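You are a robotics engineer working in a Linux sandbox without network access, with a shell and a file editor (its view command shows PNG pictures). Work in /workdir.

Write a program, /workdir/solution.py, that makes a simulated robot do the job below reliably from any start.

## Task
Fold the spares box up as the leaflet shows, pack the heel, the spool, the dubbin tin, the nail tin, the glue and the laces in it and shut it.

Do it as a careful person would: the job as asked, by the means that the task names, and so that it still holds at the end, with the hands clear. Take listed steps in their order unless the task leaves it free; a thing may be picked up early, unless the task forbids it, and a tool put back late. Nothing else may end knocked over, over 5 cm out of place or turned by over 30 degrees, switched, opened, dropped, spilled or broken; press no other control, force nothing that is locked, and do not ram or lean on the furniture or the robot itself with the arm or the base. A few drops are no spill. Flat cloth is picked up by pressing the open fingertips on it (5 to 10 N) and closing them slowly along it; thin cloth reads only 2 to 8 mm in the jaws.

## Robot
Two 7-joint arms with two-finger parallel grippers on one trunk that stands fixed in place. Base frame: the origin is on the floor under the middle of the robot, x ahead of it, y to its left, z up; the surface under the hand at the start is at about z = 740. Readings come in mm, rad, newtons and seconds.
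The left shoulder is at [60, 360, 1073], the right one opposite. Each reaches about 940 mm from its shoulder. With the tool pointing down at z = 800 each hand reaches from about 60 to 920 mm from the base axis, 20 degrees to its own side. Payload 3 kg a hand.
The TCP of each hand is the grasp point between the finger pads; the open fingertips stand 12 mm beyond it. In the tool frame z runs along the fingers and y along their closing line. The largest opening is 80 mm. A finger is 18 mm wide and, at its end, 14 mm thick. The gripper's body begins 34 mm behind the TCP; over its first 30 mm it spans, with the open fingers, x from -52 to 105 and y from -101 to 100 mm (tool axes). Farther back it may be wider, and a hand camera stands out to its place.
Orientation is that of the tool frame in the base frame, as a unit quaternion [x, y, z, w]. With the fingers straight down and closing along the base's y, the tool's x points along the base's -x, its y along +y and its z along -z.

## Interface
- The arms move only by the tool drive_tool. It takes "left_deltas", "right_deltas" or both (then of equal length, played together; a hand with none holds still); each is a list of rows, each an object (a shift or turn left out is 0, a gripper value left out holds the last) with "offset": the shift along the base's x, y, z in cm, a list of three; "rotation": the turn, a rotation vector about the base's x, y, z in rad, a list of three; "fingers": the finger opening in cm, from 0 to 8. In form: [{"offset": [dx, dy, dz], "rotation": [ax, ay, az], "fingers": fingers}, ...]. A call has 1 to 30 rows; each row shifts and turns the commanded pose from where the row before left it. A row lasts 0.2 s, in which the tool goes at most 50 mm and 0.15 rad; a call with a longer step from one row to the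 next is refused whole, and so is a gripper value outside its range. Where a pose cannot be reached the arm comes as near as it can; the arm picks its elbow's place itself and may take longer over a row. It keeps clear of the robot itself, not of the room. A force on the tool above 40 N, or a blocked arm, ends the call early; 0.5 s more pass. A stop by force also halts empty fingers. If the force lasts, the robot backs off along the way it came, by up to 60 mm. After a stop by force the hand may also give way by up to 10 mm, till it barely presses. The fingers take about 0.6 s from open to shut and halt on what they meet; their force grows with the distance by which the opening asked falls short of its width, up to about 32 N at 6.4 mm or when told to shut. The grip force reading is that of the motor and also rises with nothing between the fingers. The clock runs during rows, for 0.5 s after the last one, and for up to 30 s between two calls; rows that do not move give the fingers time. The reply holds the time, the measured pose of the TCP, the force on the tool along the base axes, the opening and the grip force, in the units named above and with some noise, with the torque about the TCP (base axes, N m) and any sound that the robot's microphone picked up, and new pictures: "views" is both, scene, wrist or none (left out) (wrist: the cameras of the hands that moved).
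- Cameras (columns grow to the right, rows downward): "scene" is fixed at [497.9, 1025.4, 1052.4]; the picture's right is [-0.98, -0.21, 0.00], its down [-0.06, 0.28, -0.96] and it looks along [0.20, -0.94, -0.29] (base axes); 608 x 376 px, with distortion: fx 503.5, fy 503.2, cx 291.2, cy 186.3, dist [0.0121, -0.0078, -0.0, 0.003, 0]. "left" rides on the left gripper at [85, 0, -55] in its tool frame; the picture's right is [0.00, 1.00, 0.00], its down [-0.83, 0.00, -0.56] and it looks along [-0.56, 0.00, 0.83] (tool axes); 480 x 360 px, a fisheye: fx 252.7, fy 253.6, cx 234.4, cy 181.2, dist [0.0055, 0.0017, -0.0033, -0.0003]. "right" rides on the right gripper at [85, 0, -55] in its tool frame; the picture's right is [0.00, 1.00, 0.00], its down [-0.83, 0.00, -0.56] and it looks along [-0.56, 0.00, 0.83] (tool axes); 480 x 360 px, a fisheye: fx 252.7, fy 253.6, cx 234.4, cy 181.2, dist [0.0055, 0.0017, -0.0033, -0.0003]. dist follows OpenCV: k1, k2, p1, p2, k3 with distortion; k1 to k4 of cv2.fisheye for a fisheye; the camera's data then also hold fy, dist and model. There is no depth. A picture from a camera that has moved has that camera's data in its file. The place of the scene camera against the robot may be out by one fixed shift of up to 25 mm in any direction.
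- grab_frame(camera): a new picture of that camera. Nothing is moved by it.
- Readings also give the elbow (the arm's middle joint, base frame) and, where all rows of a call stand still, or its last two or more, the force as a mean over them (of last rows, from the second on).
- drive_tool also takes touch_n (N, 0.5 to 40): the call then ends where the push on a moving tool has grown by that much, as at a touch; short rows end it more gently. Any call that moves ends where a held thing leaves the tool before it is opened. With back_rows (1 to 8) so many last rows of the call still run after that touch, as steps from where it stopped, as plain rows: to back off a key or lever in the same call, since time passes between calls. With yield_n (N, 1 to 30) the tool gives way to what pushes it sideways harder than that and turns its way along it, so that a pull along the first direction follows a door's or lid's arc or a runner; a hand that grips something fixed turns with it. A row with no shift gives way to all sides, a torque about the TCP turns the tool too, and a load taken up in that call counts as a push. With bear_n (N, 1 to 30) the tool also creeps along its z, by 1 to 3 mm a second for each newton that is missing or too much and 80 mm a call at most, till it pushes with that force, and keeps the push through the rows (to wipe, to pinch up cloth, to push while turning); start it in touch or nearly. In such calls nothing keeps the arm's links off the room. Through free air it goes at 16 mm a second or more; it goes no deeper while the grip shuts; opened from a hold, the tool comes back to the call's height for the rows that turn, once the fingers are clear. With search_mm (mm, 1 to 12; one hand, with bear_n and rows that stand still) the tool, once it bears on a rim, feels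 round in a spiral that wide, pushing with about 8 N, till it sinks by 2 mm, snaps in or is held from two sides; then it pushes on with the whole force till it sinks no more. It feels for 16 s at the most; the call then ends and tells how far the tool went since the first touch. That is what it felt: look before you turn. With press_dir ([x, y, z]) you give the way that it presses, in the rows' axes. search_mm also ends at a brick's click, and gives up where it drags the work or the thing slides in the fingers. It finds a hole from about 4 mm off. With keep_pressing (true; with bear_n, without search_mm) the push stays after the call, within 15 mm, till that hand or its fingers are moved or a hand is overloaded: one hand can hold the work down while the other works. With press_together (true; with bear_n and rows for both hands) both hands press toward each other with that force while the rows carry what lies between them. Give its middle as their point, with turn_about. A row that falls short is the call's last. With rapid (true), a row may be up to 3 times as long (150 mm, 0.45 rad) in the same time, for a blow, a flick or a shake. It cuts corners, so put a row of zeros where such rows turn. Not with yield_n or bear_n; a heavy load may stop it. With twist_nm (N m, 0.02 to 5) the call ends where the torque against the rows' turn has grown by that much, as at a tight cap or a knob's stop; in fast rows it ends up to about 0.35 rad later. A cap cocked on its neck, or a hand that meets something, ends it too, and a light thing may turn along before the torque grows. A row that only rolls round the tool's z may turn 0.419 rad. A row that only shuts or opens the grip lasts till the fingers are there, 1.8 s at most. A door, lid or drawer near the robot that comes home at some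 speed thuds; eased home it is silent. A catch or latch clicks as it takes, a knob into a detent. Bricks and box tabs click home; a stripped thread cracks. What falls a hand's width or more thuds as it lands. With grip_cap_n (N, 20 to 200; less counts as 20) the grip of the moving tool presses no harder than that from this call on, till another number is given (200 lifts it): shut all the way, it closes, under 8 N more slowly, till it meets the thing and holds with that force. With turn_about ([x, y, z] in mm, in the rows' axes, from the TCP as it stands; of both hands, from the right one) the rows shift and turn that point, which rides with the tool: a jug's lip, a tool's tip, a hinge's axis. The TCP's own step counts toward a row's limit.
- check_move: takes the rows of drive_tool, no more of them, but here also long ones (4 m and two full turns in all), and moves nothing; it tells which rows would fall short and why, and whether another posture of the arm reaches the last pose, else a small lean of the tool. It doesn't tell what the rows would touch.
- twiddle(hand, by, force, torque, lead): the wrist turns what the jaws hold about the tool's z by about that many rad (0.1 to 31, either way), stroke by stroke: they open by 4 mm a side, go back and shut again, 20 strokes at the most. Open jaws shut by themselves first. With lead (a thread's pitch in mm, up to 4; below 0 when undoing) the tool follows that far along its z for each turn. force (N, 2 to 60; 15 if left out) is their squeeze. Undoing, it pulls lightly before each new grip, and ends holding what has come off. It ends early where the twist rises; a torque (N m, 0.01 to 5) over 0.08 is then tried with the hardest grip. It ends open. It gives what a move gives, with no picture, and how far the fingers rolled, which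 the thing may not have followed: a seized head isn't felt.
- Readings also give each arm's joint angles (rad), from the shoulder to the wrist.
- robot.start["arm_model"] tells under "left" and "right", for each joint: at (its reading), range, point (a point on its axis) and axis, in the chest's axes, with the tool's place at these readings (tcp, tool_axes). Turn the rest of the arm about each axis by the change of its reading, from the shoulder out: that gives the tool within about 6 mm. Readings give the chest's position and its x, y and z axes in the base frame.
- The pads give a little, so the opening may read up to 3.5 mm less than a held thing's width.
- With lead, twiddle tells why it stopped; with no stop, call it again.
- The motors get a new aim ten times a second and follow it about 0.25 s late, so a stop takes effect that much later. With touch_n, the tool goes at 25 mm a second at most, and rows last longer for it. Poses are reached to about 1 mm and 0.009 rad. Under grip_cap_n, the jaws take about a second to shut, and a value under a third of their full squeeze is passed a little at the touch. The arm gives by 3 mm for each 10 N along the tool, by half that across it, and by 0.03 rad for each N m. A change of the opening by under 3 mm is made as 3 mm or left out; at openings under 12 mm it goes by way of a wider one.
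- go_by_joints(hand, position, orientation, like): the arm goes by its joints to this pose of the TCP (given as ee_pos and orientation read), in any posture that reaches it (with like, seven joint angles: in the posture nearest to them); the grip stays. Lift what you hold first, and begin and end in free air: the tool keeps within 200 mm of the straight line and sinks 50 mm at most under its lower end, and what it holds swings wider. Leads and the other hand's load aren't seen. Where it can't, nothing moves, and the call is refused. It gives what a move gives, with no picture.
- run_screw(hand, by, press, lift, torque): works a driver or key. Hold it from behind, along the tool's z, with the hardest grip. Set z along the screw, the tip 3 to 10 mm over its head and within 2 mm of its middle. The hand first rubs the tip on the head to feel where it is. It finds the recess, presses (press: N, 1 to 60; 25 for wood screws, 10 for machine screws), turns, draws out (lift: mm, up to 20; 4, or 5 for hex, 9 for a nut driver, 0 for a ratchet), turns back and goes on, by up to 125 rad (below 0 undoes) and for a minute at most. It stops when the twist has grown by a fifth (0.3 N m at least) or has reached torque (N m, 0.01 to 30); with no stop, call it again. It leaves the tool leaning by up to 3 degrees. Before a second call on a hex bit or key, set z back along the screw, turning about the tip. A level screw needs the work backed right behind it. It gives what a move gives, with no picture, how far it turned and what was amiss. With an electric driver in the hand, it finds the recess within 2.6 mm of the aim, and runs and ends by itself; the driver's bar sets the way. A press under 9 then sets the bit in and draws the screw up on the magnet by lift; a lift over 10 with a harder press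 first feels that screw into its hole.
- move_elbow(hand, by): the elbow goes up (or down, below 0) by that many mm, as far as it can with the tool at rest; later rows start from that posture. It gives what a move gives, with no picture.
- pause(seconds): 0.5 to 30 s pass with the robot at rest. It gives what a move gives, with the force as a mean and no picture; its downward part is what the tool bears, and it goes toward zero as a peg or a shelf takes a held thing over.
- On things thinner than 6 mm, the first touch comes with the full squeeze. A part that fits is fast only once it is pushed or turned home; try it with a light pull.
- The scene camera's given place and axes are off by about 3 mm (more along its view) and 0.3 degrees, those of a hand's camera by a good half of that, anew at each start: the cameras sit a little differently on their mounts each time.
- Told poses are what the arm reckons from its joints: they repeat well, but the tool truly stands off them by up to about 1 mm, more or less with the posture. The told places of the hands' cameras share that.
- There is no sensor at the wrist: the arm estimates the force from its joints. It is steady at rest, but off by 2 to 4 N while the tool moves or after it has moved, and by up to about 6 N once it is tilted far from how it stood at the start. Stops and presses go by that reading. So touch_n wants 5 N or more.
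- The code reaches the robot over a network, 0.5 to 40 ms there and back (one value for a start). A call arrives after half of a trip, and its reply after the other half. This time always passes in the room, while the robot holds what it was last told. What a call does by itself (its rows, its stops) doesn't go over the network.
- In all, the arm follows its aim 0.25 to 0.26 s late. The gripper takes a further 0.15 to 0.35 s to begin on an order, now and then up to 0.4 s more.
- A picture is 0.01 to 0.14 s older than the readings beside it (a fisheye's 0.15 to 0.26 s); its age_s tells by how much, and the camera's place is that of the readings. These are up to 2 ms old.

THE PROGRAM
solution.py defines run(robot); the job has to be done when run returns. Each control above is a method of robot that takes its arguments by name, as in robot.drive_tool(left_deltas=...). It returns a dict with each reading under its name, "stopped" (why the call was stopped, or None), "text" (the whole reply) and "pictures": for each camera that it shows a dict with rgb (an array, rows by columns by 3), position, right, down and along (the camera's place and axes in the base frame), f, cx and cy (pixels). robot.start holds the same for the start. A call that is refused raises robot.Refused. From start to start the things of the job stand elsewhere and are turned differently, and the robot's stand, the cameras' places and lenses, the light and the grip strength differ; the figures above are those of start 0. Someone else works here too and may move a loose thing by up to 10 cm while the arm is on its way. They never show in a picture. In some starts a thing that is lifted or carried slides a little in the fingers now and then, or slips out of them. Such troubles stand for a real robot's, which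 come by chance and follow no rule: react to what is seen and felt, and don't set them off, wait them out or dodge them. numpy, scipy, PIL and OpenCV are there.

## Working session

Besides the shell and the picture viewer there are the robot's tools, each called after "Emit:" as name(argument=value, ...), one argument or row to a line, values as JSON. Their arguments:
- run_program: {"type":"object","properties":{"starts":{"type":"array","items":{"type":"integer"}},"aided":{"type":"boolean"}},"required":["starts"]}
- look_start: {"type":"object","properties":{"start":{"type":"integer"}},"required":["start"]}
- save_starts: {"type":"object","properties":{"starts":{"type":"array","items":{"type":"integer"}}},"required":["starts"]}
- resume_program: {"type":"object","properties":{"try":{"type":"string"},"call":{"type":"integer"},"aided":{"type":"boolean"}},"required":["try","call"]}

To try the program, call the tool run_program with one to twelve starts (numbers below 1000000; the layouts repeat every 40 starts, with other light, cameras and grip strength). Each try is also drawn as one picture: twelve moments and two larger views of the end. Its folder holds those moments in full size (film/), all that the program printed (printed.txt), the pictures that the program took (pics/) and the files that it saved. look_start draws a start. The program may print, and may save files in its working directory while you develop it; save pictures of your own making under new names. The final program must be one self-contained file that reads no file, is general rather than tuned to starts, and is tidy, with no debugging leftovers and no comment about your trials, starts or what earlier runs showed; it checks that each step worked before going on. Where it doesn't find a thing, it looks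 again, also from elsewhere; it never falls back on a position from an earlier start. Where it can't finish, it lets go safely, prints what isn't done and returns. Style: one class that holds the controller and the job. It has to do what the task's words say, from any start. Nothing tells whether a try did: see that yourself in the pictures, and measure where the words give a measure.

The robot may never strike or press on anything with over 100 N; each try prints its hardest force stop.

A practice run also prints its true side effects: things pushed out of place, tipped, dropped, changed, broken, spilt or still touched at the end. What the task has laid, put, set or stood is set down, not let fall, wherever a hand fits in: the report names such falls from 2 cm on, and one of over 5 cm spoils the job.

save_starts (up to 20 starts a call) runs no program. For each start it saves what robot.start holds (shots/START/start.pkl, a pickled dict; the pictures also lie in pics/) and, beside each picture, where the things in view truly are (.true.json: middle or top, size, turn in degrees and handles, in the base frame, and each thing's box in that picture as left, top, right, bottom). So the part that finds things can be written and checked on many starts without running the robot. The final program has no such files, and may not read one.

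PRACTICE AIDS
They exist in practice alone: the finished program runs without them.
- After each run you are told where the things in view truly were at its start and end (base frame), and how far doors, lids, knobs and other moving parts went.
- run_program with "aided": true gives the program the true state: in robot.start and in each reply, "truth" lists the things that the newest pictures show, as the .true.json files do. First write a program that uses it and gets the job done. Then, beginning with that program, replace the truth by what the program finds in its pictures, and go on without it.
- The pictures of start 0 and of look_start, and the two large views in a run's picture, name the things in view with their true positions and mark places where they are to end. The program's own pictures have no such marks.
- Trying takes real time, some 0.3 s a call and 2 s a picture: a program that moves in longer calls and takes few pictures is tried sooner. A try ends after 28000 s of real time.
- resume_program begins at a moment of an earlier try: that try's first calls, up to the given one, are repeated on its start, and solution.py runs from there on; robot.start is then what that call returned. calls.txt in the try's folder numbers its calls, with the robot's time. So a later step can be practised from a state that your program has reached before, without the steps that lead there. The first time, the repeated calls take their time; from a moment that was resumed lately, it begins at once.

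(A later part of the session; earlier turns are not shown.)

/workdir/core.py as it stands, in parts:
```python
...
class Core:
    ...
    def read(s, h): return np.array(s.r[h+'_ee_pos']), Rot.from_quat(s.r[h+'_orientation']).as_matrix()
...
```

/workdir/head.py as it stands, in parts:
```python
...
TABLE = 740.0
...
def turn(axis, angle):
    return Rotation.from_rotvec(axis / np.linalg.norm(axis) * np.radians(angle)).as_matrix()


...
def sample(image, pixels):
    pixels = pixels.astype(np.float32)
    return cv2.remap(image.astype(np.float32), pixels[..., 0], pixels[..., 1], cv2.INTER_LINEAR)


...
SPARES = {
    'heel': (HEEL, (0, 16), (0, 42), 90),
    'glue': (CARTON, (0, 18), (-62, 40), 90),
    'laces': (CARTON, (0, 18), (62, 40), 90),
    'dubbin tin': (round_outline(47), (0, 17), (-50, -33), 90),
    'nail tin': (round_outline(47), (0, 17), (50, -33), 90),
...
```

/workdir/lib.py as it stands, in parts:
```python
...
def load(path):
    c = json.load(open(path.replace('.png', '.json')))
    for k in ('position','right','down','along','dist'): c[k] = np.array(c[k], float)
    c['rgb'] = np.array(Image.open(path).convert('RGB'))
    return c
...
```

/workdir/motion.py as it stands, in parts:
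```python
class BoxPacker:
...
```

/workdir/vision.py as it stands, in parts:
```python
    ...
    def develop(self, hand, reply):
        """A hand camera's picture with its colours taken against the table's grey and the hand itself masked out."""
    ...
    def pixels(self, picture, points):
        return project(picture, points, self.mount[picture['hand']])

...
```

Emit:
run_program(
  starts=[0,1,20,22,24,29,32,35],
  aided=true,
)

```text
start 0: the program ran to its end; ended at 24 s after 18 calls; force stops 0; side effects: none; picture: runs/055_start0/film.png
truly, at the start (base frame, mm): spares box middle [654.0, 224.0, 742.0], turned -6.0 degrees; heel middle [839.0, -29.0, 748.0], turned 179.0 degrees; spares box inside top [655.0, 226.0, 743.0], turned -6.0 degrees; spool middle [715.0, -176.0, 751.0], turned -136.0 degrees; dubbin tin middle [596.0, -39.0, 748.0], turned -50.0 degrees; nail tin middle [746.0, -87.0, 748.0], turned -70.0 degrees; glue middle [499.0, -44.0, 749.0], turned 115.0 degrees; laces middle [620.0, -133.0, 749.0], turned -130.0 degrees; spares box back wall middle [666.0, 337.0, 742.0], turned to -0.1 degrees (shut 90.0, open 0.0); spares box left back ear middle [528.0, 350.0, 742.0], turned to -0.0 degrees (shut 90.0, open 0.0); spares box left side middle [517.0, 238.0, 742.0], turned to -0.0 degrees (shut 90.0, open 0.0); spares box lid middle [677.0, 445.0, 742.0], turned to 0.1 degrees (shut 90.0, open 0.0); spares box left lid wing middle [550.0, 461.0, 742.0], turned to 0.0 degrees (shut 90.0, open 0.0); spares box right back ear middle [803.0, 322.0, 742.0], turned to -0.0 degrees (shut 90.0, open 0.0); spares box front wall middle [643.0, 112.0, 742.0], turned to 0.0 degrees (shut 90.0, open 0.0); spares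 box left front ear middle [506.0, 126.0, 742.0], turned to 0.0 degrees (shut 90.0, open 0.0)
truly, at the end (base frame, mm): spares box middle [654.0, 224.0, 742.0], turned -6.0 degrees; heel middle [839.0, -29.0, 748.0], turned 179.0 degrees; spares box inside top [655.0, 226.0, 743.0], turned -6.0 degrees; spool middle [715.0, -176.0, 751.0], turned -136.0 degrees; dubbin tin middle [596.0, -39.0, 748.0], turned -50.0 degrees; nail tin middle [746.0, -87.0, 748.0], turned -70.0 degrees; glue middle [499.0, -44.0, 749.0], turned 115.0 degrees; laces middle [620.0, -133.0, 749.0], turned -130.0 degrees; spares box left lid wing middle [550.0, 461.0, 742.0], turned to 0.0 degrees (shut 90.0, open 0.0); spares box lid middle [677.0, 445.0, 742.0], turned to 0.1 degrees (shut 90.0, open 0.0); spares box lid flap middle [687.0, 548.0, 741.0], turned to -0.0 degrees (shut 90.0, open 0.0); spares box left back ear middle [528.0, 350.0, 742.0], turned to -0.0 degrees (shut 90.0, open 0.0); spares box back wall middle [666.0, 337.0, 742.0], turned to -0.1 degrees (shut 90.0, open 0.0); spares box inner wall middle [637.0, 53.0, 742.0], turned to 0.0 degrees (shut 90.0, open 0.0); spares box wall top middle [640.0, 82.0, 742.0], turned to -0.0 degrees (shut 90.0, open 0.0); suede eraser middle [612.0, -432.0, 757.0], turned -90.0 degrees
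truly, parts that move: spares box back wall turns from 90 (shut) to 0 (open) degrees: -0.1 at the start, -0.1 to -0.1 on the way, -0.1 at the end; spares box left back ear turns from 90 (shut) to 0 (open) degrees: -0 at the start, -0 to -0 on the way, -0 at the end; spares box left side turns from 90 (shut) to 0 (open) degrees: -0 at the start, -0 to -0 on the way, -0 at the end; spares box lid turns from 90 (shut) to 0 (open) degrees: 0.1 at the start, 0.1 to 0.1 on the way, 0.1 at the end; spares box left lid wing turns from 90 (shut) to 0 (open) degrees: 0 at the start, 0 to 0 on the way, 0 at the end; spares box right back ear turns from 90 (shut) to 0 (open) degrees: -0 at the start, -0 to -0 on the way, -0 at the end; spares box front wall turns from 90 (shut) to 0 (open) degrees: 0 at the start, 0 to 0 on the way, 0 at the end; spares box left front ear turns from 90 (shut) to 0 (open) degrees: 0 at the start, 0 to 0 on the way, 0 at the end

start 1: the program ran to its end; ended at 22 s after 18 calls; force stops 0; side effects: none; picture: runs/055_start1/film.png
truly, at the start (base frame, mm): spares box middle [683.0, 195.0, 742.0], turned 14.0 degrees; heel middle [563.0, 18.0, 751.0], turned -103.0 degrees; spares box inside top [683.0, 196.0, 743.0], turned 14.0 degrees; spool middle [683.0, -112.0, 751.0], turned -13.0 degrees; dubbin tin middle [766.0, -86.0, 748.0], turned -44.0 degrees; nail tin middle [847.0, -55.0, 748.0], turned 109.0 degrees; glue middle [577.0, -75.0, 749.0], turned -48.0 degrees; laces middle [782.0, -217.0, 749.0], turned -153.0 degrees; spares box left side middle [549.0, 161.0, 742.0], turned to -0.0 degrees (shut 90.0, open 0.0); spares box left back ear middle [522.0, 270.0, 742.0], turned to 0.0 degrees (shut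 90.0, open 0.0); spares box left front ear middle [577.0, 52.0, 741.0], turned to -0.0 degrees (shut 90.0, open 0.0); spares box back wall middle [656.0, 304.0, 742.0], turned to -0.0 degrees (shut 90.0, open 0.0); spares box left lid wing middle [505.0, 381.0, 742.0], turned to -0.0 degrees (shut 90.0, open 0.0); spares box front wall middle [711.0, 85.0, 742.0], turned to -0.0 degrees (shut 90.0, open 0.0); spares box wall top middle [719.0, 56.0, 742.0], turned to -0.0 degrees (shut 90.0, open 0.0); spares box lid middle [629.0, 409.0, 742.0], turned to 0.0 degrees (shut 90.0, open 0.0)
truly, at the end (base frame, mm): spares box middle [683.0, 195.0, 742.0], turned 14.0 degrees; heel middle [563.0, 18.0, 751.0], turned -103.0 degrees; spares box inside top [683.0, 196.0, 743.0], turned 14.0 degrees; spool middle [683.0, -112.0, 751.0], turned -13.0 degrees; dubbin tin middle [766.0, -86.0, 748.0], turned -44.0 degrees; nail tin middle [847.0, -55.0, 748.0], turned 109.0 degrees; glue middle [577.0, -75.0, 749.0], turned -48.0 degrees; laces middle [782.0, -217.0, 749.0], turned -153.0 degrees; spares box inner wall middle [726.0, 27.0, 742.0], turned to -0.0 degrees (shut 90.0, open 0.0); spares box wall top middle [719.0, 56.0, 742.0], turned to -0.0 degrees (shut 90.0, open 0.0); spares box lid middle [629.0, 409.0, 742.0], turned to 0.0 degrees (shut 90.0, open 0.0); spares box left front ear middle [577.0, 52.0, 741.0], turned to -0.0 degrees (shut 90.0, open 0.0); spares box front wall middle [711.0, 85.0, 742.0], turned to -0.0 degrees (shut 90.0, open 0.0); spares box lid flap middle [604.0, 509.0, 742.0], turned to 0.0 degrees (shut 90.0, open 0.0); spares box left lid wing middle [505.0, 381.0, 742.0], turned to -0.0 degrees (shut 90.0, open 0.0); spares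 box back wall middle [656.0, 304.0, 742.0], turned to -0.0 degrees (shut 90.0, open 0.0)
truly, parts that move: spares box left side turns from 90 (shut) to 0 (open) degrees: -0 at the start, -0 to -0 on the way, -0 at the end; spares box left back ear turns from 90 (shut) to 0 (open) degrees: 0 at the start, 0 to 0 on the way, 0 at the end; spares box left front ear turns from 90 (shut) to 0 (open) degrees: -0 at the start, -0 to -0 on the way, -0 at the end; spares box back wall turns from 90 (shut) to 0 (open) degrees: -0 at the start, -0 to -0 on the way, -0 at the end; spares box left lid wing turns from 90 (shut) to 0 (open) degrees: -0 at the start, -0 to -0 on the way, -0 at the end; spares box front wall turns from 90 (shut) to 0 (open) degrees: -0 at the start, -0 to -0 on the way, -0 at the end; spares box wall top turns from 90 (shut) to 0 (open) degrees: -0 at the start, -0 to -0 on the way, -0 at the end; spares box lid turns from 90 (shut) to 0 (open) degrees: 0 at the start, 0 to 0 on the way, 0 at the end

start 20: the program ran to its end; ended at 25 s after 18 calls; force stops 0; side effects: none; picture: runs/055_start20/film.png
truly, at the start (base frame, mm): spares box middle [645.0, 107.0, 741.0], turned -8.0 degrees; heel middle [835.0, -292.0, 748.0], turned 89.0 degrees; spares box inside top [645.0, 109.0, 743.0], turned -8.0 degrees; spool middle [630.0, -179.0, 751.0], turned 96.0 degrees; dubbin tin middle [699.0, -207.0, 748.0], turned -157.0 degrees; nail tin middle [899.0, -376.0, 748.0], turned 111.0 degrees; glue middle [671.0, -334.0, 749.0], turned -151.0 degrees; laces middle [574.0, -322.0, 749.0], turned 61.0 degrees; spares box back wall middle [661.0, 219.0, 741.0], turned to -0.0 degrees (shut 90.0, open 0.0);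 spares box inner wall middle [620.0, -63.0, 741.0], turned to -0.0 degrees (shut 90.0, open 0.0); spares box right side middle [782.0, 87.0, 741.0], turned to 0.0 degrees (shut 90.0, open 0.0); spares box front wall middle [628.0, -5.0, 741.0], turned to -0.0 degrees (shut 90.0, open 0.0); spares box left side middle [508.0, 127.0, 741.0], turned to 0.0 degrees (shut 90.0, open 0.0); spares box wall top middle [624.0, -34.0, 741.0], turned to -0.0 degrees (shut 90.0, open 0.0); spares box right back ear middle [798.0, 199.0, 741.0], turned to 0.0 degrees (shut 90.0, open 0.0); spares box left back ear middle [525.0, 239.0, 741.0], turned to 0.0 degrees (shut 90.0, open 0.0)
truly, at the end (base frame, mm): spares box middle [645.0, 107.0, 741.0], turned -8.0 degrees; heel middle [835.0, -292.0, 748.0], turned 89.0 degrees; spares box inside top [645.0, 109.0, 743.0], turned -8.0 degrees; spool middle [630.0, -179.0, 751.0], turned 96.0 degrees; dubbin tin middle [699.0, -207.0, 748.0], turned -157.0 degrees; nail tin middle [899.0, -376.0, 748.0], turned 111.0 degrees; glue middle [671.0, -334.0, 749.0], turned -151.0 degrees; laces middle [574.0, -322.0, 749.0], turned 61.0 degrees; spares box inner wall middle [620.0, -63.0, 741.0], turned to -0.0 degrees (shut 90.0, open 0.0); spares box wall top middle [624.0, -34.0, 741.0], turned to -0.0 degrees (shut 90.0, open 0.0); spares box front wall middle [628.0, -5.0, 741.0], turned to -0.0 degrees (shut 90.0, open 0.0); spares box left lid wing middle [551.0, 348.0, 741.0], turned to 0.0 degrees (shut 90.0, open 0.0); spares box lid middle [677.0, 326.0, 741.0], turned to 0.0 degrees (shut 90.0, open 0.0); spares box right front ear middle [765.0, -24.0, 741.0], turned to -0.0 degrees (shut 90.0, open 0.0); spares box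 lid flap middle [692.0, 429.0, 741.0], turned to 0.0 degrees (shut 90.0, open 0.0); spares box left back ear middle [525.0, 239.0, 741.0], turned to 0.0 degrees (shut 90.0, open 0.0)
truly, parts that move: spares box back wall turns from 90 (shut) to 0 (open) degrees: -0 at the start, -0 to -0 on the way, -0 at the end; spares box inner wall turns from 90 (shut) to 0 (open) degrees: -0 at the start, -0 to -0 on the way, -0 at the end; spares box right side turns from 90 (shut) to 0 (open) degrees: 0 at the start, 0 to 0 on the way, 0 at the end; spares box front wall turns from 90 (shut) to 0 (open) degrees: -0 at the start, -0 to -0 on the way, -0 at the end; spares box left side turns from 90 (shut) to 0 (open) degrees: 0 at the start, 0 to 0 on the way, 0 at the end; spares box wall top turns from 90 (shut) to 0 (open) degrees: -0 at the start, -0 to -0 on the way, -0 at the end; spares box right back ear turns from 90 (shut) to 0 (open) degrees: 0 at the start, 0 to 0 on the way, 0 at the end; spares box left back ear turns from 90 (shut) to 0 (open) degrees: 0 at the start, 0 to 0 on the way, 0 at the end

start 22: the program ran to its end; ended at 25 s after 18 calls; force stops 0; side effects: none; picture: runs/055_start22/film.png
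truly, at the start (base frame, mm): spares box middle [475.0, 246.0, 742.0], turned 11.0 degrees; heel middle [649.0, -127.0, 748.0], turned -51.0 degrees; spares box inside top [475.0, 248.0, 743.0], turned 11.0 degrees; spool middle [513.0, -196.0, 751.0], turned 104.0 degrees; dubbin tin middle [330.0, -14.0, 748.0], turned 26.0 degrees; nail tin middle [371.0, -203.0, 748.0], turned -28.0 degrees; glue middle [527.0, -20.0, 749.0], turned 174.0 degrees; laces middle [678.0, -233.0, 749.0], turned -173.0 degrees; leaflet middle [778.0, 244.0, 873.0], turned -88.0 degrees; spares box right side middle [611.0, 273.0, 742.0], turned to -0.0 degrees (shut 90.0, open 0.0); spares box right back ear middle [589.0, 383.0, 742.0], turned to -0.0 degrees (shut 90.0, open 0.0); spares box right front ear middle [632.0, 162.0, 742.0], turned to 0.0 degrees (shut 90.0, open 0.0); spares box back wall middle [454.0, 357.0, 742.0], turned to -0.1 degrees (shut 90.0, open 0.0); spares box inner wall middle [508.0, 77.0, 742.0], turned to 0.0 degrees (shut 90.0, open 0.0); spares box right lid wing middle [558.0, 491.0, 742.0], turned to 0.0 degrees (shut 90.0, open 0.0); spares box front wall middle [497.0, 135.0, 742.0], turned to 0.0 degrees (shut 90.0, open 0.0)
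truly, at the end (base frame, mm): spares box middle [475.0, 246.0, 742.0], turned 11.0 degrees; heel middle [649.0, -127.0, 748.0], turned -51.0 degrees; spares box inside top [475.0, 248.0, 743.0], turned 11.0 degrees; spool middle [513.0, -196.0, 751.0], turned 104.0 degrees; dubbin tin middle [330.0, -14.0, 748.0], turned 26.0 degrees; nail tin middle [371.0, -203.0, 748.0], turned -28.0 degrees; glue middle [527.0, -20.0, 749.0], turned 174.0 degrees; laces middle [678.0, -233.0, 749.0], turned -173.0 degrees; spares box lid middle [433.0, 463.0, 742.0], turned to 0.1 degrees (shut 90.0, open 0.0); spares box right lid wing middle [558.0, 491.0, 742.0], turned to 0.0 degrees (shut 90.0, open 0.0); spares box lid flap middle [413.0, 565.0, 741.0], turned to -0.0 degrees (shut 90.0, open 0.0); spares box back wall middle [454.0, 357.0, 742.0], turned to -0.1 degrees (shut 90.0, open 0.0); spares box right back ear middle [589.0, 383.0, 742.0], turned to -0.0 degrees (shut 90.0, open 0.0); spares box left lid wing middle [307.0, 443.0, 742.0], turned to 0.0 degrees (shut 90.0, open 0.0); spares box inner wall middle [508.0, 77.0, 742.0], turned to 0.0 degrees (shut 90.0, open 0.0); spares box left back ear middle [318.0, 330.0, 742.0], turned to -0.0 degrees (shut 90.0, open 0.0)
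truly, parts that move: spares box right side turns from 90 (shut) to 0 (open) degrees: -0 at the start, -0 to -0 on the way, -0 at the end; spares box right back ear turns from 90 (shut) to 0 (open) degrees: -0 at the start, -0 to -0 on the way, -0 at the end; spares box right front ear turns from 90 (shut) to 0 (open) degrees: 0 at the start, 0 to 0 on the way, 0 at the end; spares box back wall turns from 90 (shut) to 0 (open) degrees: -0.1 at the start, -0.1 to -0.1 on the way, -0.1 at the end; spares box inner wall turns from 90 (shut) to 0 (open) degrees: 0 at the start, 0 to 0 on the way, 0 at the end; spares box right lid wing turns from 90 (shut) to 0 (open) degrees: 0 at the start, 0 to 0 on the way, 0 at the end; spares box front wall turns from 90 (shut) to 0 (open) degrees: 0 at the start, 0 to 0 on the way, 0 at the end; spares box left back ear turns from 90 (shut) to 0 (open) degrees: -0 at the start, -0 to -0 on the way, -0 at the end

start 24: the program ran to its end; ended at 24 s after 18 calls; force stops 0; side effects: none; picture: runs/055_start24/film.png
truly, at the start (base frame, mm): spares box middle [652.0, 199.0, 741.0], turned -18.0 degrees; heel middle [858.0, -163.0, 748.0], turned 153.0 degrees; spares box inside top [652.0, 201.0, 743.0], turned -18.0 degrees; spool middle [729.0, -206.0, 751.0], turned 115.0 degrees; dubbin tin middle [604.0, -74.0, 748.0], turned 36.0 degrees; nail tin middle [854.0, -249.0, 748.0], turned -6.0 degrees; glue middle [710.0, -101.0, 749.0], turned -85.0 degrees; laces middle [820.0, 14.0, 749.0], turned -32.0 degrees; spares box left side middle [521.0, 242.0, 741.0], turned to 0.0 degrees (shut 90.0, open 0.0); spares box left back ear middle [556.0, 349.0, 741.0], turned to 0.0 degrees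 (shut 90.0, open 0.0); spares box left front ear middle [486.0, 135.0, 741.0], turned to -0.0 degrees (shut 90.0, open 0.0); spares box back wall middle [687.0, 307.0, 741.0], turned to -0.0 degrees (shut 90.0, open 0.0); spares box front wall middle [616.0, 92.0, 741.0], turned to -0.0 degrees (shut 90.0, open 0.0); spares box left lid wing middle [601.0, 453.0, 741.0], turned to 0.0 degrees (shut 90.0, open 0.0); spares box wall top middle [607.0, 63.0, 741.0], turned to -0.0 degrees (shut 90.0, open 0.0); spares box lid middle [721.0, 409.0, 741.0], turned to 0.0 degrees (shut 90.0, open 0.0)
truly, at the end (base frame, mm): spares box middle [652.0, 199.0, 741.0], turned -18.0 degrees; heel middle [858.0, -163.0, 748.0], turned 153.0 degrees; spares box inside top [652.0, 201.0, 743.0], turned -18.0 degrees; spool middle [729.0, -206.0, 751.0], turned 115.0 degrees; dubbin tin middle [604.0, -74.0, 748.0], turned 36.0 degrees; nail tin middle [854.0, -249.0, 748.0], turned -6.0 degrees; glue middle [710.0, -101.0, 749.0], turned -85.0 degrees; laces middle [820.0, 14.0, 749.0], turned -32.0 degrees; spares box left lid wing middle [601.0, 453.0, 741.0], turned to 0.0 degrees (shut 90.0, open 0.0); spares box left back ear middle [556.0, 349.0, 741.0], turned to 0.0 degrees (shut 90.0, open 0.0); spares box lid middle [721.0, 409.0, 741.0], turned to 0.0 degrees (shut 90.0, open 0.0); spares box back wall middle [687.0, 307.0, 741.0], turned to -0.0 degrees (shut 90.0, open 0.0); spares box lid flap middle [753.0, 508.0, 741.0], turned to 0.0 degrees (shut 90.0, open 0.0); spares box right front ear middle [748.0, 49.0, 741.0], turned to -0.0 degrees (shut 90.0, open 0.0); spares box inner wall middle [598.0, 35.0, 741.0], turned to -0.0 degrees (shut 90.0, open 0.0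); spares box left side middle [521.0, 242.0, 741.0], turned to 0.0 degrees (shut 90.0, open 0.0)
truly, parts that move: spares box left side turns from 90 (shut) to 0 (open) degrees: 0 at the start, 0 to 0 on the way, 0 at the end; spares box left back ear turns from 90 (shut) to 0 (open) degrees: 0 at the start, 0 to 0 on the way, 0 at the end; spares box left front ear turns from 90 (shut) to 0 (open) degrees: -0 at the start, -0 to -0 on the way, -0 at the end; spares box back wall turns from 90 (shut) to 0 (open) degrees: -0 at the start, -0 to -0 on the way, -0 at the end; spares box front wall turns from 90 (shut) to 0 (open) degrees: -0 at the start, -0 to -0 on the way, -0 at the end; spares box left lid wing turns from 90 (shut) to 0 (open) degrees: 0 at the start, 0 to 0 on the way, 0 at the end; spares box wall top turns from 90 (shut) to 0 (open) degrees: -0 at the start, -0 to -0 on the way, -0 at the end; spares box lid turns from 90 (shut) to 0 (open) degrees: 0 at the start, 0 to 0 on the way, 0 at the end

start 29: the program ran to its end; ended at 26 s after 18 calls; force stops 0; side effects: none; picture: runs/055_start29/film.png
truly, at the start (base frame, mm): spares box middle [565.0, 246.0, 742.0], turned -28.0 degrees; heel middle [739.0, -12.0, 748.0], turned 67.0 degrees; spares box inside top [565.0, 248.0, 743.0], turned -28.0 degrees; spool middle [660.0, -96.0, 751.0], turned 8.0 degrees; dubbin tin middle [598.0, -27.0, 748.0], turned -153.0 degrees; nail tin middle [650.0, -220.0, 748.0], turned -152.0 degrees; glue middle [451.0, -37.0, 749.0], turned -61.0 degrees; laces middle [823.0, -146.0, 749.0], turned 134.0 degrees; spares box left side middle [442.0, 310.0, 742.0], turned to -0.0 degrees (shut 90.0, open 0.0); spares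 box front wall middle [512.0, 146.0, 742.0], turned to 0.0 degrees (shut 90.0, open 0.0); spares box left front ear middle [390.0, 210.0, 742.0], turned to -0.0 degrees (shut 90.0, open 0.0); spares box wall top middle [498.0, 119.0, 742.0], turned to -0.0 degrees (shut 90.0, open 0.0); spares box back wall middle [617.0, 347.0, 742.0], turned to -0.1 degrees (shut 90.0, open 0.0); spares box left back ear middle [494.0, 410.0, 742.0], turned to -0.0 degrees (shut 90.0, open 0.0); spares box inner wall middle [485.0, 93.0, 742.0], turned to 0.0 degrees (shut 90.0, open 0.0); spares box right side middle [687.0, 182.0, 742.0], turned to -0.0 degrees (shut 90.0, open 0.0)
truly, at the end (base frame, mm): spares box middle [565.0, 246.0, 742.0], turned -28.0 degrees; heel middle [739.0, -12.0, 748.0], turned 67.0 degrees; spares box inside top [565.0, 248.0, 743.0], turned -28.0 degrees; spool middle [660.0, -96.0, 751.0], turned 8.0 degrees; dubbin tin middle [598.0, -27.0, 748.0], turned -153.0 degrees; nail tin middle [650.0, -220.0, 748.0], turned -152.0 degrees; glue middle [451.0, -37.0, 749.0], turned -61.0 degrees; laces middle [823.0, -146.0, 749.0], turned 134.0 degrees; spares box right front ear middle [635.0, 83.0, 742.0], turned to 0.0 degrees (shut 90.0, open 0.0); spares box left lid wing middle [555.0, 505.0, 742.0], turned to 0.0 degrees (shut 90.0, open 0.0); spares box left back ear middle [494.0, 410.0, 742.0], turned to -0.0 degrees (shut 90.0, open 0.0); spares box lid middle [667.0, 442.0, 742.0], turned to 0.1 degrees (shut 90.0, open 0.0); spares box back wall middle [617.0, 347.0, 742.0], turned to -0.1 degrees (shut 90.0, open 0.0); spares box lid flap middle [715.0, 534.0, 741.0], turned to -0.0 degrees (shut 90.0, open 0.0); spares box inner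 wall middle [485.0, 93.0, 742.0], turned to 0.0 degrees (shut 90.0, open 0.0); spares box wall top middle [498.0, 119.0, 742.0], turned to -0.0 degrees (shut 90.0, open 0.0)
truly, parts that move: spares box left side turns from 90 (shut) to 0 (open) degrees: -0 at the start, -0 to -0 on the way, -0 at the end; spares box front wall turns from 90 (shut) to 0 (open) degrees: 0 at the start, 0 to 0 on the way, 0 at the end; spares box left front ear turns from 90 (shut) to 0 (open) degrees: -0 at the start, -0 to -0 on the way, -0 at the end; spares box wall top turns from 90 (shut) to 0 (open) degrees: -0 at the start, -0 to -0 on the way, -0 at the end; spares box back wall turns from 90 (shut) to 0 (open) degrees: -0.1 at the start, -0.1 to -0.1 on the way, -0.1 at the end; spares box left back ear turns from 90 (shut) to 0 (open) degrees: -0 at the start, -0 to -0 on the way, -0 at the end; spares box inner wall turns from 90 (shut) to 0 (open) degrees: 0 at the start, 0 to 0 on the way, 0 at the end; spares box right side turns from 90 (shut) to 0 (open) degrees: -0 at the start, -0 to -0 on the way, -0 at the end

start 32: the program ran to its end; ended at 25 s after 18 calls; force stops 0; side effects: none; picture: runs/055_start32/film.png
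truly, at the start (base frame, mm): spares box middle [637.0, 309.0, 742.0], turned -23.0 degrees; heel middle [692.0, -114.0, 748.0], turned -62.0 degrees; spares box inside top [638.0, 311.0, 743.0], turned -23.0 degrees; spool middle [752.0, 38.0, 751.0], turned -125.0 degrees; dubbin tin middle [732.0, -202.0, 748.0], turned 97.0 degrees; nail tin middle [530.0, 46.0, 748.0], turned -95.0 degrees; glue middle [793.0, -74.0, 749.0], turned -122.0 degrees; laces middle [573.0, -47.0, 749.0], turned -19.0 degrees; spares box left side middle [510.0, 363.0, 742.0], turned to -0.0 degrees (shut 90.0, open 0.0); spares box front wall middle [592.0, 205.0, 742.0], turned to 0.0 degrees (shut 90.0, open 0.0); spares box back wall middle [682.0, 413.0, 742.0], turned to -0.1 degrees (shut 90.0, open 0.0); spares box wall top middle [581.0, 177.0, 742.0], turned to -0.0 degrees (shut 90.0, open 0.0); spares box left front ear middle [466.0, 260.0, 742.0], turned to -0.0 degrees (shut 90.0, open 0.0); spares box inner wall middle [569.0, 150.0, 742.0], turned to 0.0 degrees (shut 90.0, open 0.0); spares box left back ear middle [554.0, 467.0, 742.0], turned to -0.0 degrees (shut 90.0, open 0.0); spares box right side middle [764.0, 255.0, 742.0], turned to -0.0 degrees (shut 90.0, open 0.0)
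truly, at the end (base frame, mm): spares box middle [637.0, 309.0, 742.0], turned -23.0 degrees; heel middle [692.0, -114.0, 748.0], turned -62.0 degrees; spares box inside top [638.0, 311.0, 743.0], turned -23.0 degrees; spool middle [752.0, 38.0, 751.0], turned -125.0 degrees; dubbin tin middle [732.0, -202.0, 748.0], turned 97.0 degrees; nail tin middle [530.0, 46.0, 748.0], turned -95.0 degrees; glue middle [793.0, -74.0, 749.0], turned -122.0 degrees; laces middle [573.0, -47.0, 749.0], turned -19.0 degrees; spares box right front ear middle [720.0, 151.0, 742.0], turned to 0.0 degrees (shut 90.0, open 0.0); spares box left lid wing middle [608.0, 566.0, 742.0], turned to 0.0 degrees (shut 90.0, open 0.0); spares box inner wall middle [569.0, 150.0, 742.0], turned to 0.0 degrees (shut 90.0, open 0.0); spares box wall top middle [581.0, 177.0, 742.0], turned to -0.0 degrees (shut 90.0, open 0.0); spares box left back ear middle [554.0, 467.0, 742.0], turned to -0.0 degrees (shut 90.0, open 0.0); spares box front wall middle [592.0, 205.0, 742.0], turned to 0.0 degrees (shut 90.0, open 0.0); spares box lid middle [724.0, 513.0, 742.0], turned to 0.1 degrees (shut 90.0, open 0.0); spares box right side middle [764.0, 255.0, 742.0], turned to -0.0 degrees (shut 90.0, open 0.0)
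truly, parts that move: spares box left side turns from 90 (shut) to 0 (open) degrees: -0 at the start, -0 to -0 on the way, -0 at the end; spares box front wall turns from 90 (shut) to 0 (open) degrees: 0 at the start, 0 to 0 on the way, 0 at the end; spares box back wall turns from 90 (shut) to 0 (open) degrees: -0.1 at the start, -0.1 to -0.1 on the way, -0.1 at the end; spares box wall top turns from 90 (shut) to 0 (open) degrees: -0 at the start, -0 to -0 on the way, -0 at the end; spares box left front ear turns from 90 (shut) to 0 (open) degrees: -0 at the start, -0 to -0 on the way, -0 at the end; spares box inner wall turns from 90 (shut) to 0 (open) degrees: 0 at the start, 0 to 0 on the way, 0 at the end; spares box left back ear turns from 90 (shut) to 0 (open) degrees: -0 at the start, -0 to -0 on the way, -0 at the end; spares box right side turns from 90 (shut) to 0 (open) degrees: -0 at the start, -0 to -0 on the way, -0 at the end

start 35: the program ran to its end; ended at 24 s after 18 calls; force stops 0; side effects: none; picture: runs/055_start35/film.png
truly, at the start (base frame, mm): spares box middle [679.0, 185.0, 742.0], turned 39.0 degrees; heel middle [659.0, -79.0, 748.0], turned -49.0 degrees; spares box inside top [678.0, 186.0, 743.0], turned 39.0 degrees; spool middle [717.0, -294.0, 751.0], turned -154.0 degrees; dubbin tin middle [684.0, -164.0, 748.0], turned -52.0 degrees; nail tin middle [838.0, -142.0, 748.0], turned 103.0 degrees; glue middle [917.0, -197.0, 749.0], turned -66.0 degrees; laces middle [601.0, -206.0, 749.0], turned 51.0 degrees; spares box back wall middle [608.0, 273.0, 742.0], turned to -0.1 degrees (shut 90.0, open 0.0); spares box left side middle [572.0, 98.0, 742.0], turned to -0.0 degrees (shut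 90.0, open 0.0); spares box left back ear middle [501.0, 185.0, 742.0], turned to -0.0 degrees (shut 90.0, open 0.0); spares box front wall middle [750.0, 97.0, 742.0], turned to 0.0 degrees (shut 90.0, open 0.0); spares box right side middle [786.0, 272.0, 742.0], turned to -0.0 degrees (shut 90.0, open 0.0); spares box left front ear middle [643.0, 11.0, 742.0], turned to 0.0 degrees (shut 90.0, open 0.0); spares box wall top middle [769.0, 74.0, 742.0], turned to -0.0 degrees (shut 90.0, open 0.0); spares box lid middle [539.0, 357.0, 742.0], turned to 0.1 degrees (shut 90.0, open 0.0)
truly, at the end (base frame, mm): spares box middle [679.0, 185.0, 742.0], turned 39.0 degrees; heel middle [659.0, -79.0, 748.0], turned -49.0 degrees; spares box inside top [678.0, 186.0, 743.0], turned 39.0 degrees; spool middle [717.0, -294.0, 751.0], turned -154.0 degrees; dubbin tin middle [684.0, -164.0, 748.0], turned -52.0 degrees; nail tin middle [838.0, -142.0, 748.0], turned 103.0 degrees; glue middle [917.0, -197.0, 749.0], turned -66.0 degrees; laces middle [601.0, -206.0, 749.0], turned 51.0 degrees; spares box right lid wing middle [636.0, 440.0, 742.0], turned to 0.0 degrees (shut 90.0, open 0.0); spares box lid middle [539.0, 357.0, 742.0], turned to 0.1 degrees (shut 90.0, open 0.0); spares box lid flap middle [474.0, 437.0, 741.0], turned to -0.0 degrees (shut 90.0, open 0.0); spares box right back ear middle [715.0, 359.0, 742.0], turned to -0.0 degrees (shut 90.0, open 0.0); spares box back wall middle [608.0, 273.0, 742.0], turned to -0.1 degrees (shut 90.0, open 0.0); suede eraser middle [662.0, -582.0, 757.0], turned -90.0 degrees; spares box left lid wing middle [438.0, 279.0, 742.0], turned to 0.0 degrees (shut 90.0, open 0.0); spares box right side middle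 [786.0, 272.0, 742.0], turned to -0.0 degrees (shut 90.0, open 0.0)
truly, parts that move: spares box back wall turns from 90 (shut) to 0 (open) degrees: -0.1 at the start, -0.1 to -0.1 on the way, -0.1 at the end; spares box left side turns from 90 (shut) to 0 (open) degrees: -0 at the start, -0 to -0 on the way, -0 at the end; spares box left back ear turns from 90 (shut) to 0 (open) degrees: -0 at the start, -0 to -0 on the way, -0 at the end; spares box front wall turns from 90 (shut) to 0 (open) degrees: 0 at the start, 0 to 0 on the way, 0 at the end; spares box right side turns from 90 (shut) to 0 (open) degrees: -0 at the start, -0 to -0 on the way, -0 at the end; spares box left front ear turns from 90 (shut) to 0 (open) degrees: 0 at the start, 0 to 0 on the way, 0 at the end; spares box wall top turns from 90 (shut) to 0 (open) degrees: -0 at the start, -0 to -0 on the way, -0 at the end; spares box lid turns from 90 (shut) to 0 (open) degrees: 0.1 at the start, 0.1 to 0.1 on the way, 0.1 at the end
```

```bash
cd /workdir; for d in runs/055_*; do echo $d; cat $d/log.txt | cut -c1-150; done
```

```text
runs/055_start0
6 8s box 654 224 -5.8 err -0.3 -0.4 0.2 n479 m0.12 
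edge 446.0 leaflet 844.0 None mount [ 0.5 -1.1 -0.8 -0.1  0.2  0.1] [ 1.1 -1.   0.1  0.   0.1 -0.2]
  6 spot heel 0.06 0.06 0.12 0.12 [837.1 -30.6] err [-1.9 -1.6] 1
  6 spot glue 0.18 0.09 0.12 0.12 [499.3 -46. ] err [ 0.3 -2. ] -3
  6 spot laces 0.20 1.00 0.15 0.23 [ 617.9 -129.7] err [-2.1  3.3] -5
  6 spot dubbin tin 0.18 0.07 0.14 0.12 [595.3 -39.8] err [-0.7 -0.8] 50
  6 spot nail tin 0.09 0.06 0.07 0.07 [744.8 -89.2] err [-1.2 -2.2] 80
  6 spot spool 0.04 0.41 0.03 0.05 [ 709.9 -174.5] err [-5.1  1.5] -42
  8 spot heel 0.05 [837.8 -34.4] err [-1.2 -5.4] 1
  10 spot glue 0.10 [499.2 -46.7] err [ 0.2 -2.7] -3
  12 spot laces 0.13 [ 619.7 -133. ] err [-0.3  0. ] 3
  14 spot dubbin tin 0.12 [595.4 -42.5] err [-0.6 -3.5] 52
  16 spot nail tin 0.07 [745.9 -90.3] err [-0.1 -3.3] -88
  18 spot spool 0.05 [ 713.9 -178.2] err [-1.1 -2.2] -38
END 24s cpu 4s
runs/055_start1
6 8s box 684 194 14.2 err 1.1 -0.6 0.2 n462 m0.15 
edge 498.0 leaflet 972.0 None mount [ 0.8 -0.2  0.6 -0.2  0.1 -0. ] [-0.5 -0.  -0.2 -0.1  0.  -0.2]
  6 spot heel 0.12 0.09 0.05 0.09 [561.5  14.2] err [-1.5 -3.8] 0
  6 spot glue 0.19 0.06 0.13 0.14 [578.6 -77.2] err [ 1.6 -2.2] 1
  6 spot laces 0.15 1.00 0.18 0.27 [ 782.8 -217.8] err [ 0.8 -0.8] 3
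  6 spot dubbin tin 0.17 0.10 0.15 0.13 [765.8 -86.1] err [-0.2 -0.1] 74
  6 spot nail tin 0.08 0.07 0.09 0.11 [847.5 -55.3] err [ 0.5 -0.3] 86
  6 spot spool 0.04 0.07 0.03 0.05 [ 679.5 -116.2] err [-3.5 -4.2] 28
  8 spot heel 0.27 NONE [563.0, 18.0, 751.0]
  10 spot glue 0.09 [577.6 -76.2] err [ 0.6 -1.2] -1
  12 spot laces 0.13 [ 781.9 -218.7] err [-0.1 -1.7] 3
  14 spot dubbin tin 0.11 [766.2 -87.1] err [ 0.2 -1.1] 42
  16 spot nail tin 0.07 [847.9 -56.2] err [ 0.9 -1.2] -72
  18 spot spool 0.03 [ 683.8 -113.2] err [ 0.8 -1.2] 49
END 22s cpu 4s
runs/055_start20
6 8s box 645 108 -8.4 err 0.1 1.0 -0.4 n522 m0.15 
edge 498.0 leaflet 916.0 None mount [ 0.8 -0.6 -1.9 -0.1  0.   0. ] [-0.8  1.8  0.2 -0.2  0.1 -0.1]
  6 spot heel 0.05 1.00 0.07 0.07 [ 833.3 -293. ] err [-1.7 -1. ] 1
  6 spot glue 0.09 1.00 0.14 0.20 [ 670.3 -333.9] err [-0.7  0.1] 1
  6 spot laces 0.18 1.00 0.16 1.00 [ 571. -322.] err [-3.  0.] -1
  6 spot dubbin tin 0.17 0.11 0.16 0.19 [ 697.9 -207.6] err [-1.1 -0.6] -10
  6 spot nail tin 0.06 1.00 0.11 0.13 [ 897.8 -374.3] err [-1.2  1.7] 80
  6 spot spool 0.05 0.05 0.03 0.08 [ 627.3 -181.5] err [-2.7 -2.5] -66
  8 spot heel 0.12 [ 835.9 -294. ] err [ 0.9 -2. ] -89
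  10 spot glue 0.09 [ 670.2 -336.1] err [-0.8 -2.1] 1
  12 spot laces 0.16 [ 575.5 -322.7] err [ 1.5 -0.7] -1
  14 spot dubbin tin 0.13 [ 699.5 -208.7] err [ 0.5 -1.7] -23
  16 spot nail tin 0.07 [ 898.  -375.8] err [-1.   0.2] 84
  18 spot spool 0.07 [ 629.  -180.4] err [-1.  -1.4] -60
END 25s cpu 5s
runs/055_start22
6 8s box 476 247 11.1 err 1.0 0.6 0.1 n469 m0.12 
edge 252.0 leaflet 692.0 (682.0, -88.0) mount [-0.6 -0.6 -2.4  0.  -0.  -0. ] [-0.9  0.   2.9  0.1  0.1 -0.3]
  6 spot heel 0.06 1.00 0.09 0.07 [ 649.6 -131.2] err [ 0.6 -4.2] -2
  6 spot glue 0.20 0.08 0.13 0.15 [528.5 -20.3] err [ 1.5 -0.3] 2
  6 spot laces 0.18 1.00 0.16 0.33 [ 675.3 -235.6] err [-2.7 -2.6] -3
  6 spot dubbin tin 0.18 0.15 1.00 0.13 [329.1 -14.3] err [-0.9 -0.3] -20
  6 spot nail tin 0.11 1.00 1.00 1.00 [ 372.6 -204.9] err [ 1.6 -1.9] 43
  6 spot spool 0.04 0.55 0.05 0.17 [ 516.  -198.2] err [ 3.  -2.2] -73
  8 spot heel 0.11 [ 650.1 -130.3] err [ 1.1 -3.3] 3
  10 spot glue 0.09 [528.4 -22. ] err [ 1.4 -2. ] -2
  12 spot laces 0.13 [ 677.5 -233.9] err [-0.5 -0.9] 4
  14 spot dubbin tin 0.14 [330.6 -15.2] err [ 0.6 -1.2] -24
  16 spot nail tin 0.07 [ 372.8 -204.2] err [ 1.8 -1.2] 35
  18 spot spool 0.04 [ 515.7 -197.6] err [ 2.7 -1.6] -68
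END 25s cpu 4s
runs/055_start24
6 8s box 650 200 -18.3 err -1.8 0.8 -0.3 n492 m0.16 
edge 496.0 leaflet 930.0 None mount [ 0.2 -0.9  0.5  0.1 -0.   0. ] [ 3.5  1.2 -0.  -0.   0.   0.2]
  6 spot heel 0.05 1.00 0.08 0.07 [ 852.1 -164.8] err [-5.9 -1.8] 1
  6 spot glue 0.19 0.09 0.15 0.19 [ 706.7 -101.4] err [-3.3 -0.4] 1
  6 spot laces 1.00 0.22 1.00 1.00 [814.   11.6] err [-6.  -2.4] 2
  6 spot dubbin tin 0.21 0.10 0.19 0.17 [600.6 -72.9] err [-3.4  1.1] -29
  6 spot nail tin 0.09 1.00 0.10 0.10 [ 851.1 -247.3] err [-2.9  1.7] 25
  6 spot spool 0.05 1.00 0.04 0.07 [ 728.4 -205.9] err [-0.6  0.1] -70
  8 spot heel 0.10 [ 854.8 -167.1] err [-3.2 -4.1] -3
  10 spot glue 0.08 [ 708.1 -102.3] err [-1.9 -1.3] -1
  12 spot laces 0.16 [817.7  12.6] err [-2.3 -1.4] -2
  14 spot dubbin tin 0.12 [601.7 -74.4] err [-2.3 -0.4] -36
  16 spot nail tin 0.08 [ 851.5 -249.5] err [-2.5 -0.5] 24
  18 spot spool 0.06 [ 726.3 -206.5] err [-2.7 -0.5] -77
END 24s cpu 4s
runs/055_start29
6 8s box 564 246 -27.5 err -0.5 -0.1 0.5 n518 m0.16 
edge 398.0 leaflet 866.0 None mount [-0.  -0.4 -0.3 -0.  -0.  -0.1] [ 1.8 -1.   0.8 -0.1  0.1 -0.1]
  6 spot heel 0.09 0.04 0.11 0.06 [737.8 -13. ] err [-1.2 -1. ] 2
  6 spot glue 0.20 0.09 1.00 0.12 [453.4 -38. ] err [ 2.4 -1. ] 1
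  6 spot laces 0.21 1.00 0.17 0.65 [ 820.  -145.2] err [-3.   0.8] 1
  6 spot dubbin tin 0.18 0.10 0.14 0.19 [598.5 -26.6] err [0.5 0.4] 3
  6 spot nail tin 0.08 1.00 0.05 1.00 [ 650.  -219.2] err [0.  0.8] -28
  6 spot spool 0.05 0.69 0.05 0.07 [658.8 -97.4] err [-1.2 -1.4] 22
  8 spot heel 0.13 [740.4 -15.8] err [ 1.4 -3.8] -82
  10 spot glue 0.08 [451.6 -37.4] err [ 0.6 -0.4] -1
  12 spot laces 0.14 [ 822.4 -145.7] err [-0.6  0.3] 1
  14 spot dubbin tin 0.11 [598.4 -28.1] err [ 0.4 -1.1] -27
  16 spot nail tin 0.07 [ 650.1 -220.8] err [ 0.1 -0.8] -28
  18 spot spool 0.03 [659.9 -97.2] err [-0.1 -1.2] 22
END 26s cpu 5s
runs/055_start32
6 8s box 637 308 -23.1 err -0.4 -1.2 -0.1 n482 m0.17 
edge 446.0 leaflet 852.0 None mount [ 0.4  0.8  2.2 -0.1 -0.1 -0.2] [ 1.5 -0.6 -2.1 -0.2  0.3 -0.1]
  6 spot heel 0.06 1.00 0.06 0.10 [ 688.8 -117.6] err [-3.2 -3.6] 2
  6 spot glue 0.15 1.00 0.12 0.21 [789.2 -73.3] err [-3.8  0.7] -2
  6 spot laces 0.24 1.00 0.16 0.17 [570.3 -46.7] err [-2.7  0.3] 4
  6 spot dubbin tin 0.14 1.00 0.11 1.00 [ 727.1 -201.1] err [-4.9  0.9] -52
  6 spot nail tin 0.45 0.06 0.18 0.07 [528.7  45. ] err [-1.3 -1. ] -85
  6 spot spool 0.40 0.06 0.06 0.06 [750.2  37.3] err [-1.8 -0.7] -43
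  8 spot heel 0.09 [ 689.7 -118.4] err [-2.3 -4.4] 6
  10 spot glue 0.08 [791.5 -77.3] err [-1.5 -3.3] 2
  12 spot laces 0.13 [572.2 -50.3] err [-0.8 -3.3] -4
  14 spot dubbin tin 0.13 [ 731.2 -202.8] err [-0.8 -0.8] 83
  16 spot nail tin 0.08 [529.5  44.9] err [-0.5 -1.1] -85
  18 spot spool 0.07 [750.3  36. ] err [-1.7 -2. ] -47
END 25s cpu 5s
runs/055_start35
6 8s box 680 184 39.2 err 1.1 -1.0 0.2 n514 m0.20 
edge 498.0 leaflet 918.0 None mount [ 0.2  1.7  1.7 -0.   0.1 -0.2] [ 0.  -2.  -2.3 -0.2  0.1 -0.1]
  6 spot heel 0.06 0.09 0.06 0.08 [658.  -84.2] err [-1.  -5.2] 4
  6 spot glue 0.16 1.00 0.22 0.18 [ 915.4 -198.8] err [-1.6 -1.8] 6
  6 spot laces 0.22 1.00 0.20 0.19 [ 611.7 -212.8] err [10.7 -6.8] 38
  6 spot dubbin tin 0.17 1.00 0.17 0.14 [ 683.  -161.4] err [-1.   2.6] 67
  6 spot nail tin 0.09 0.10 0.18 0.07 [ 838.7 -142.3] err [ 0.7 -0.3] -69
  6 spot spool 0.03 1.00 0.04 0.23 [ 718.5 -295.7] err [ 1.5 -1.7] 31
  8 spot heel 0.11 [658.4 -83.3] err [-0.6 -4.3] 5
  10 spot glue 0.09 [ 917.1 -199.8] err [ 0.1 -2.8] 4
  12 spot laces 0.13 [ 601.5 -207.8] err [ 0.5 -1.8] 2
  14 spot dubbin tin 0.09 [ 685.8 -166.4] err [ 1.8 -2.4] 60
  16 spot nail tin 0.08 [ 839.4 -143.7] err [ 1.4 -1.7] -56
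  18 spot spool 0.06 [ 718.4 -296.4] err [ 1.4 -2.4] -18
END 24s cpu 4s
```

```bash
cd /workdir && cat > off.py <<'E'
import pickle,glob,sys
exec(open('head.py').read()+open('motion.py').read()+open('vision.py').read()+open('job.py').read())
np.set_printoptions(precision=1,suppress=True,linewidth=200)
class R: pass
def records(d):
    out=[]
    with open(d+'/pics.pkl','rb') as f:
        while True:
            try: out.append(pickle.load(f))
            except EOFError: return out
def job_of(d,n=None):
    fs=sorted(glob.glob(d+'/state_*.pkl')); f=[x for x in fs if n is None or int(x[-7:-4])<=n] or fs[:1]
    b=BoxPacker.__new__(BoxPacker); b.__dict__.update(pickle.load(open(f[-1],'rb'))); return b
def dev(b,rec):
    n,hand,w,pic,T=rec[:5]; b.reading={hand+'_width':w}
    p=b.develop(hand,{'pictures':{hand:pic}}); p['T']=T; p['n']=n; return p
def crop(b,p,c,r=50,k=3,z=0,key='rgb'):
    g=np.dstack([*np.meshgrid(np.arange(c[0]+r,c[0]-r,-1/k),np.arange(c[1]+r,c[1]-r,-1/k),indexing='ij'),np.full((2*r*k,2*r*k),TABLE+z)])
    return sample(p[key],b.pixels(p,g))
def topix(c,r,k,pts): return np.stack([(c[1]+r-pts[:,1])*k,(c[0]+r-pts[:,0])*k],1)
E
cat > t5.py <<'E'
exec(open('off.py').read())
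rows=[]
for name,n in (('heel',8),('laces',12),('dubbin tin',14)):
  row=[]
  for d in sorted(glob.glob('runs/055_*'))[:6]:
    b=job_of(d); p=dev(b,[r for r in records(d) if r[0]==n][0]); t=p['T'][name]; c=t['centre']
    im=crop(b,p,c,45,3,t['size'][2]+t['foot_top_z'][0]-740).clip(0,255).astype(np.uint8)
    o=np.array(SPARES[name][0],float)@turn(Z,t['yaw'])[:2,:2].T+c[:2]
    cv2.polylines(im,[topix(c,45,3,o).astype(np.int32)],True,(0,255,0),1); row.append(im)
  rows.append(np.hstack(row))
cv2.imwrite('v/a.png',np.vstack(rows)[...,::-1])
E
python3 t5.py
```

```text
(no output)
```

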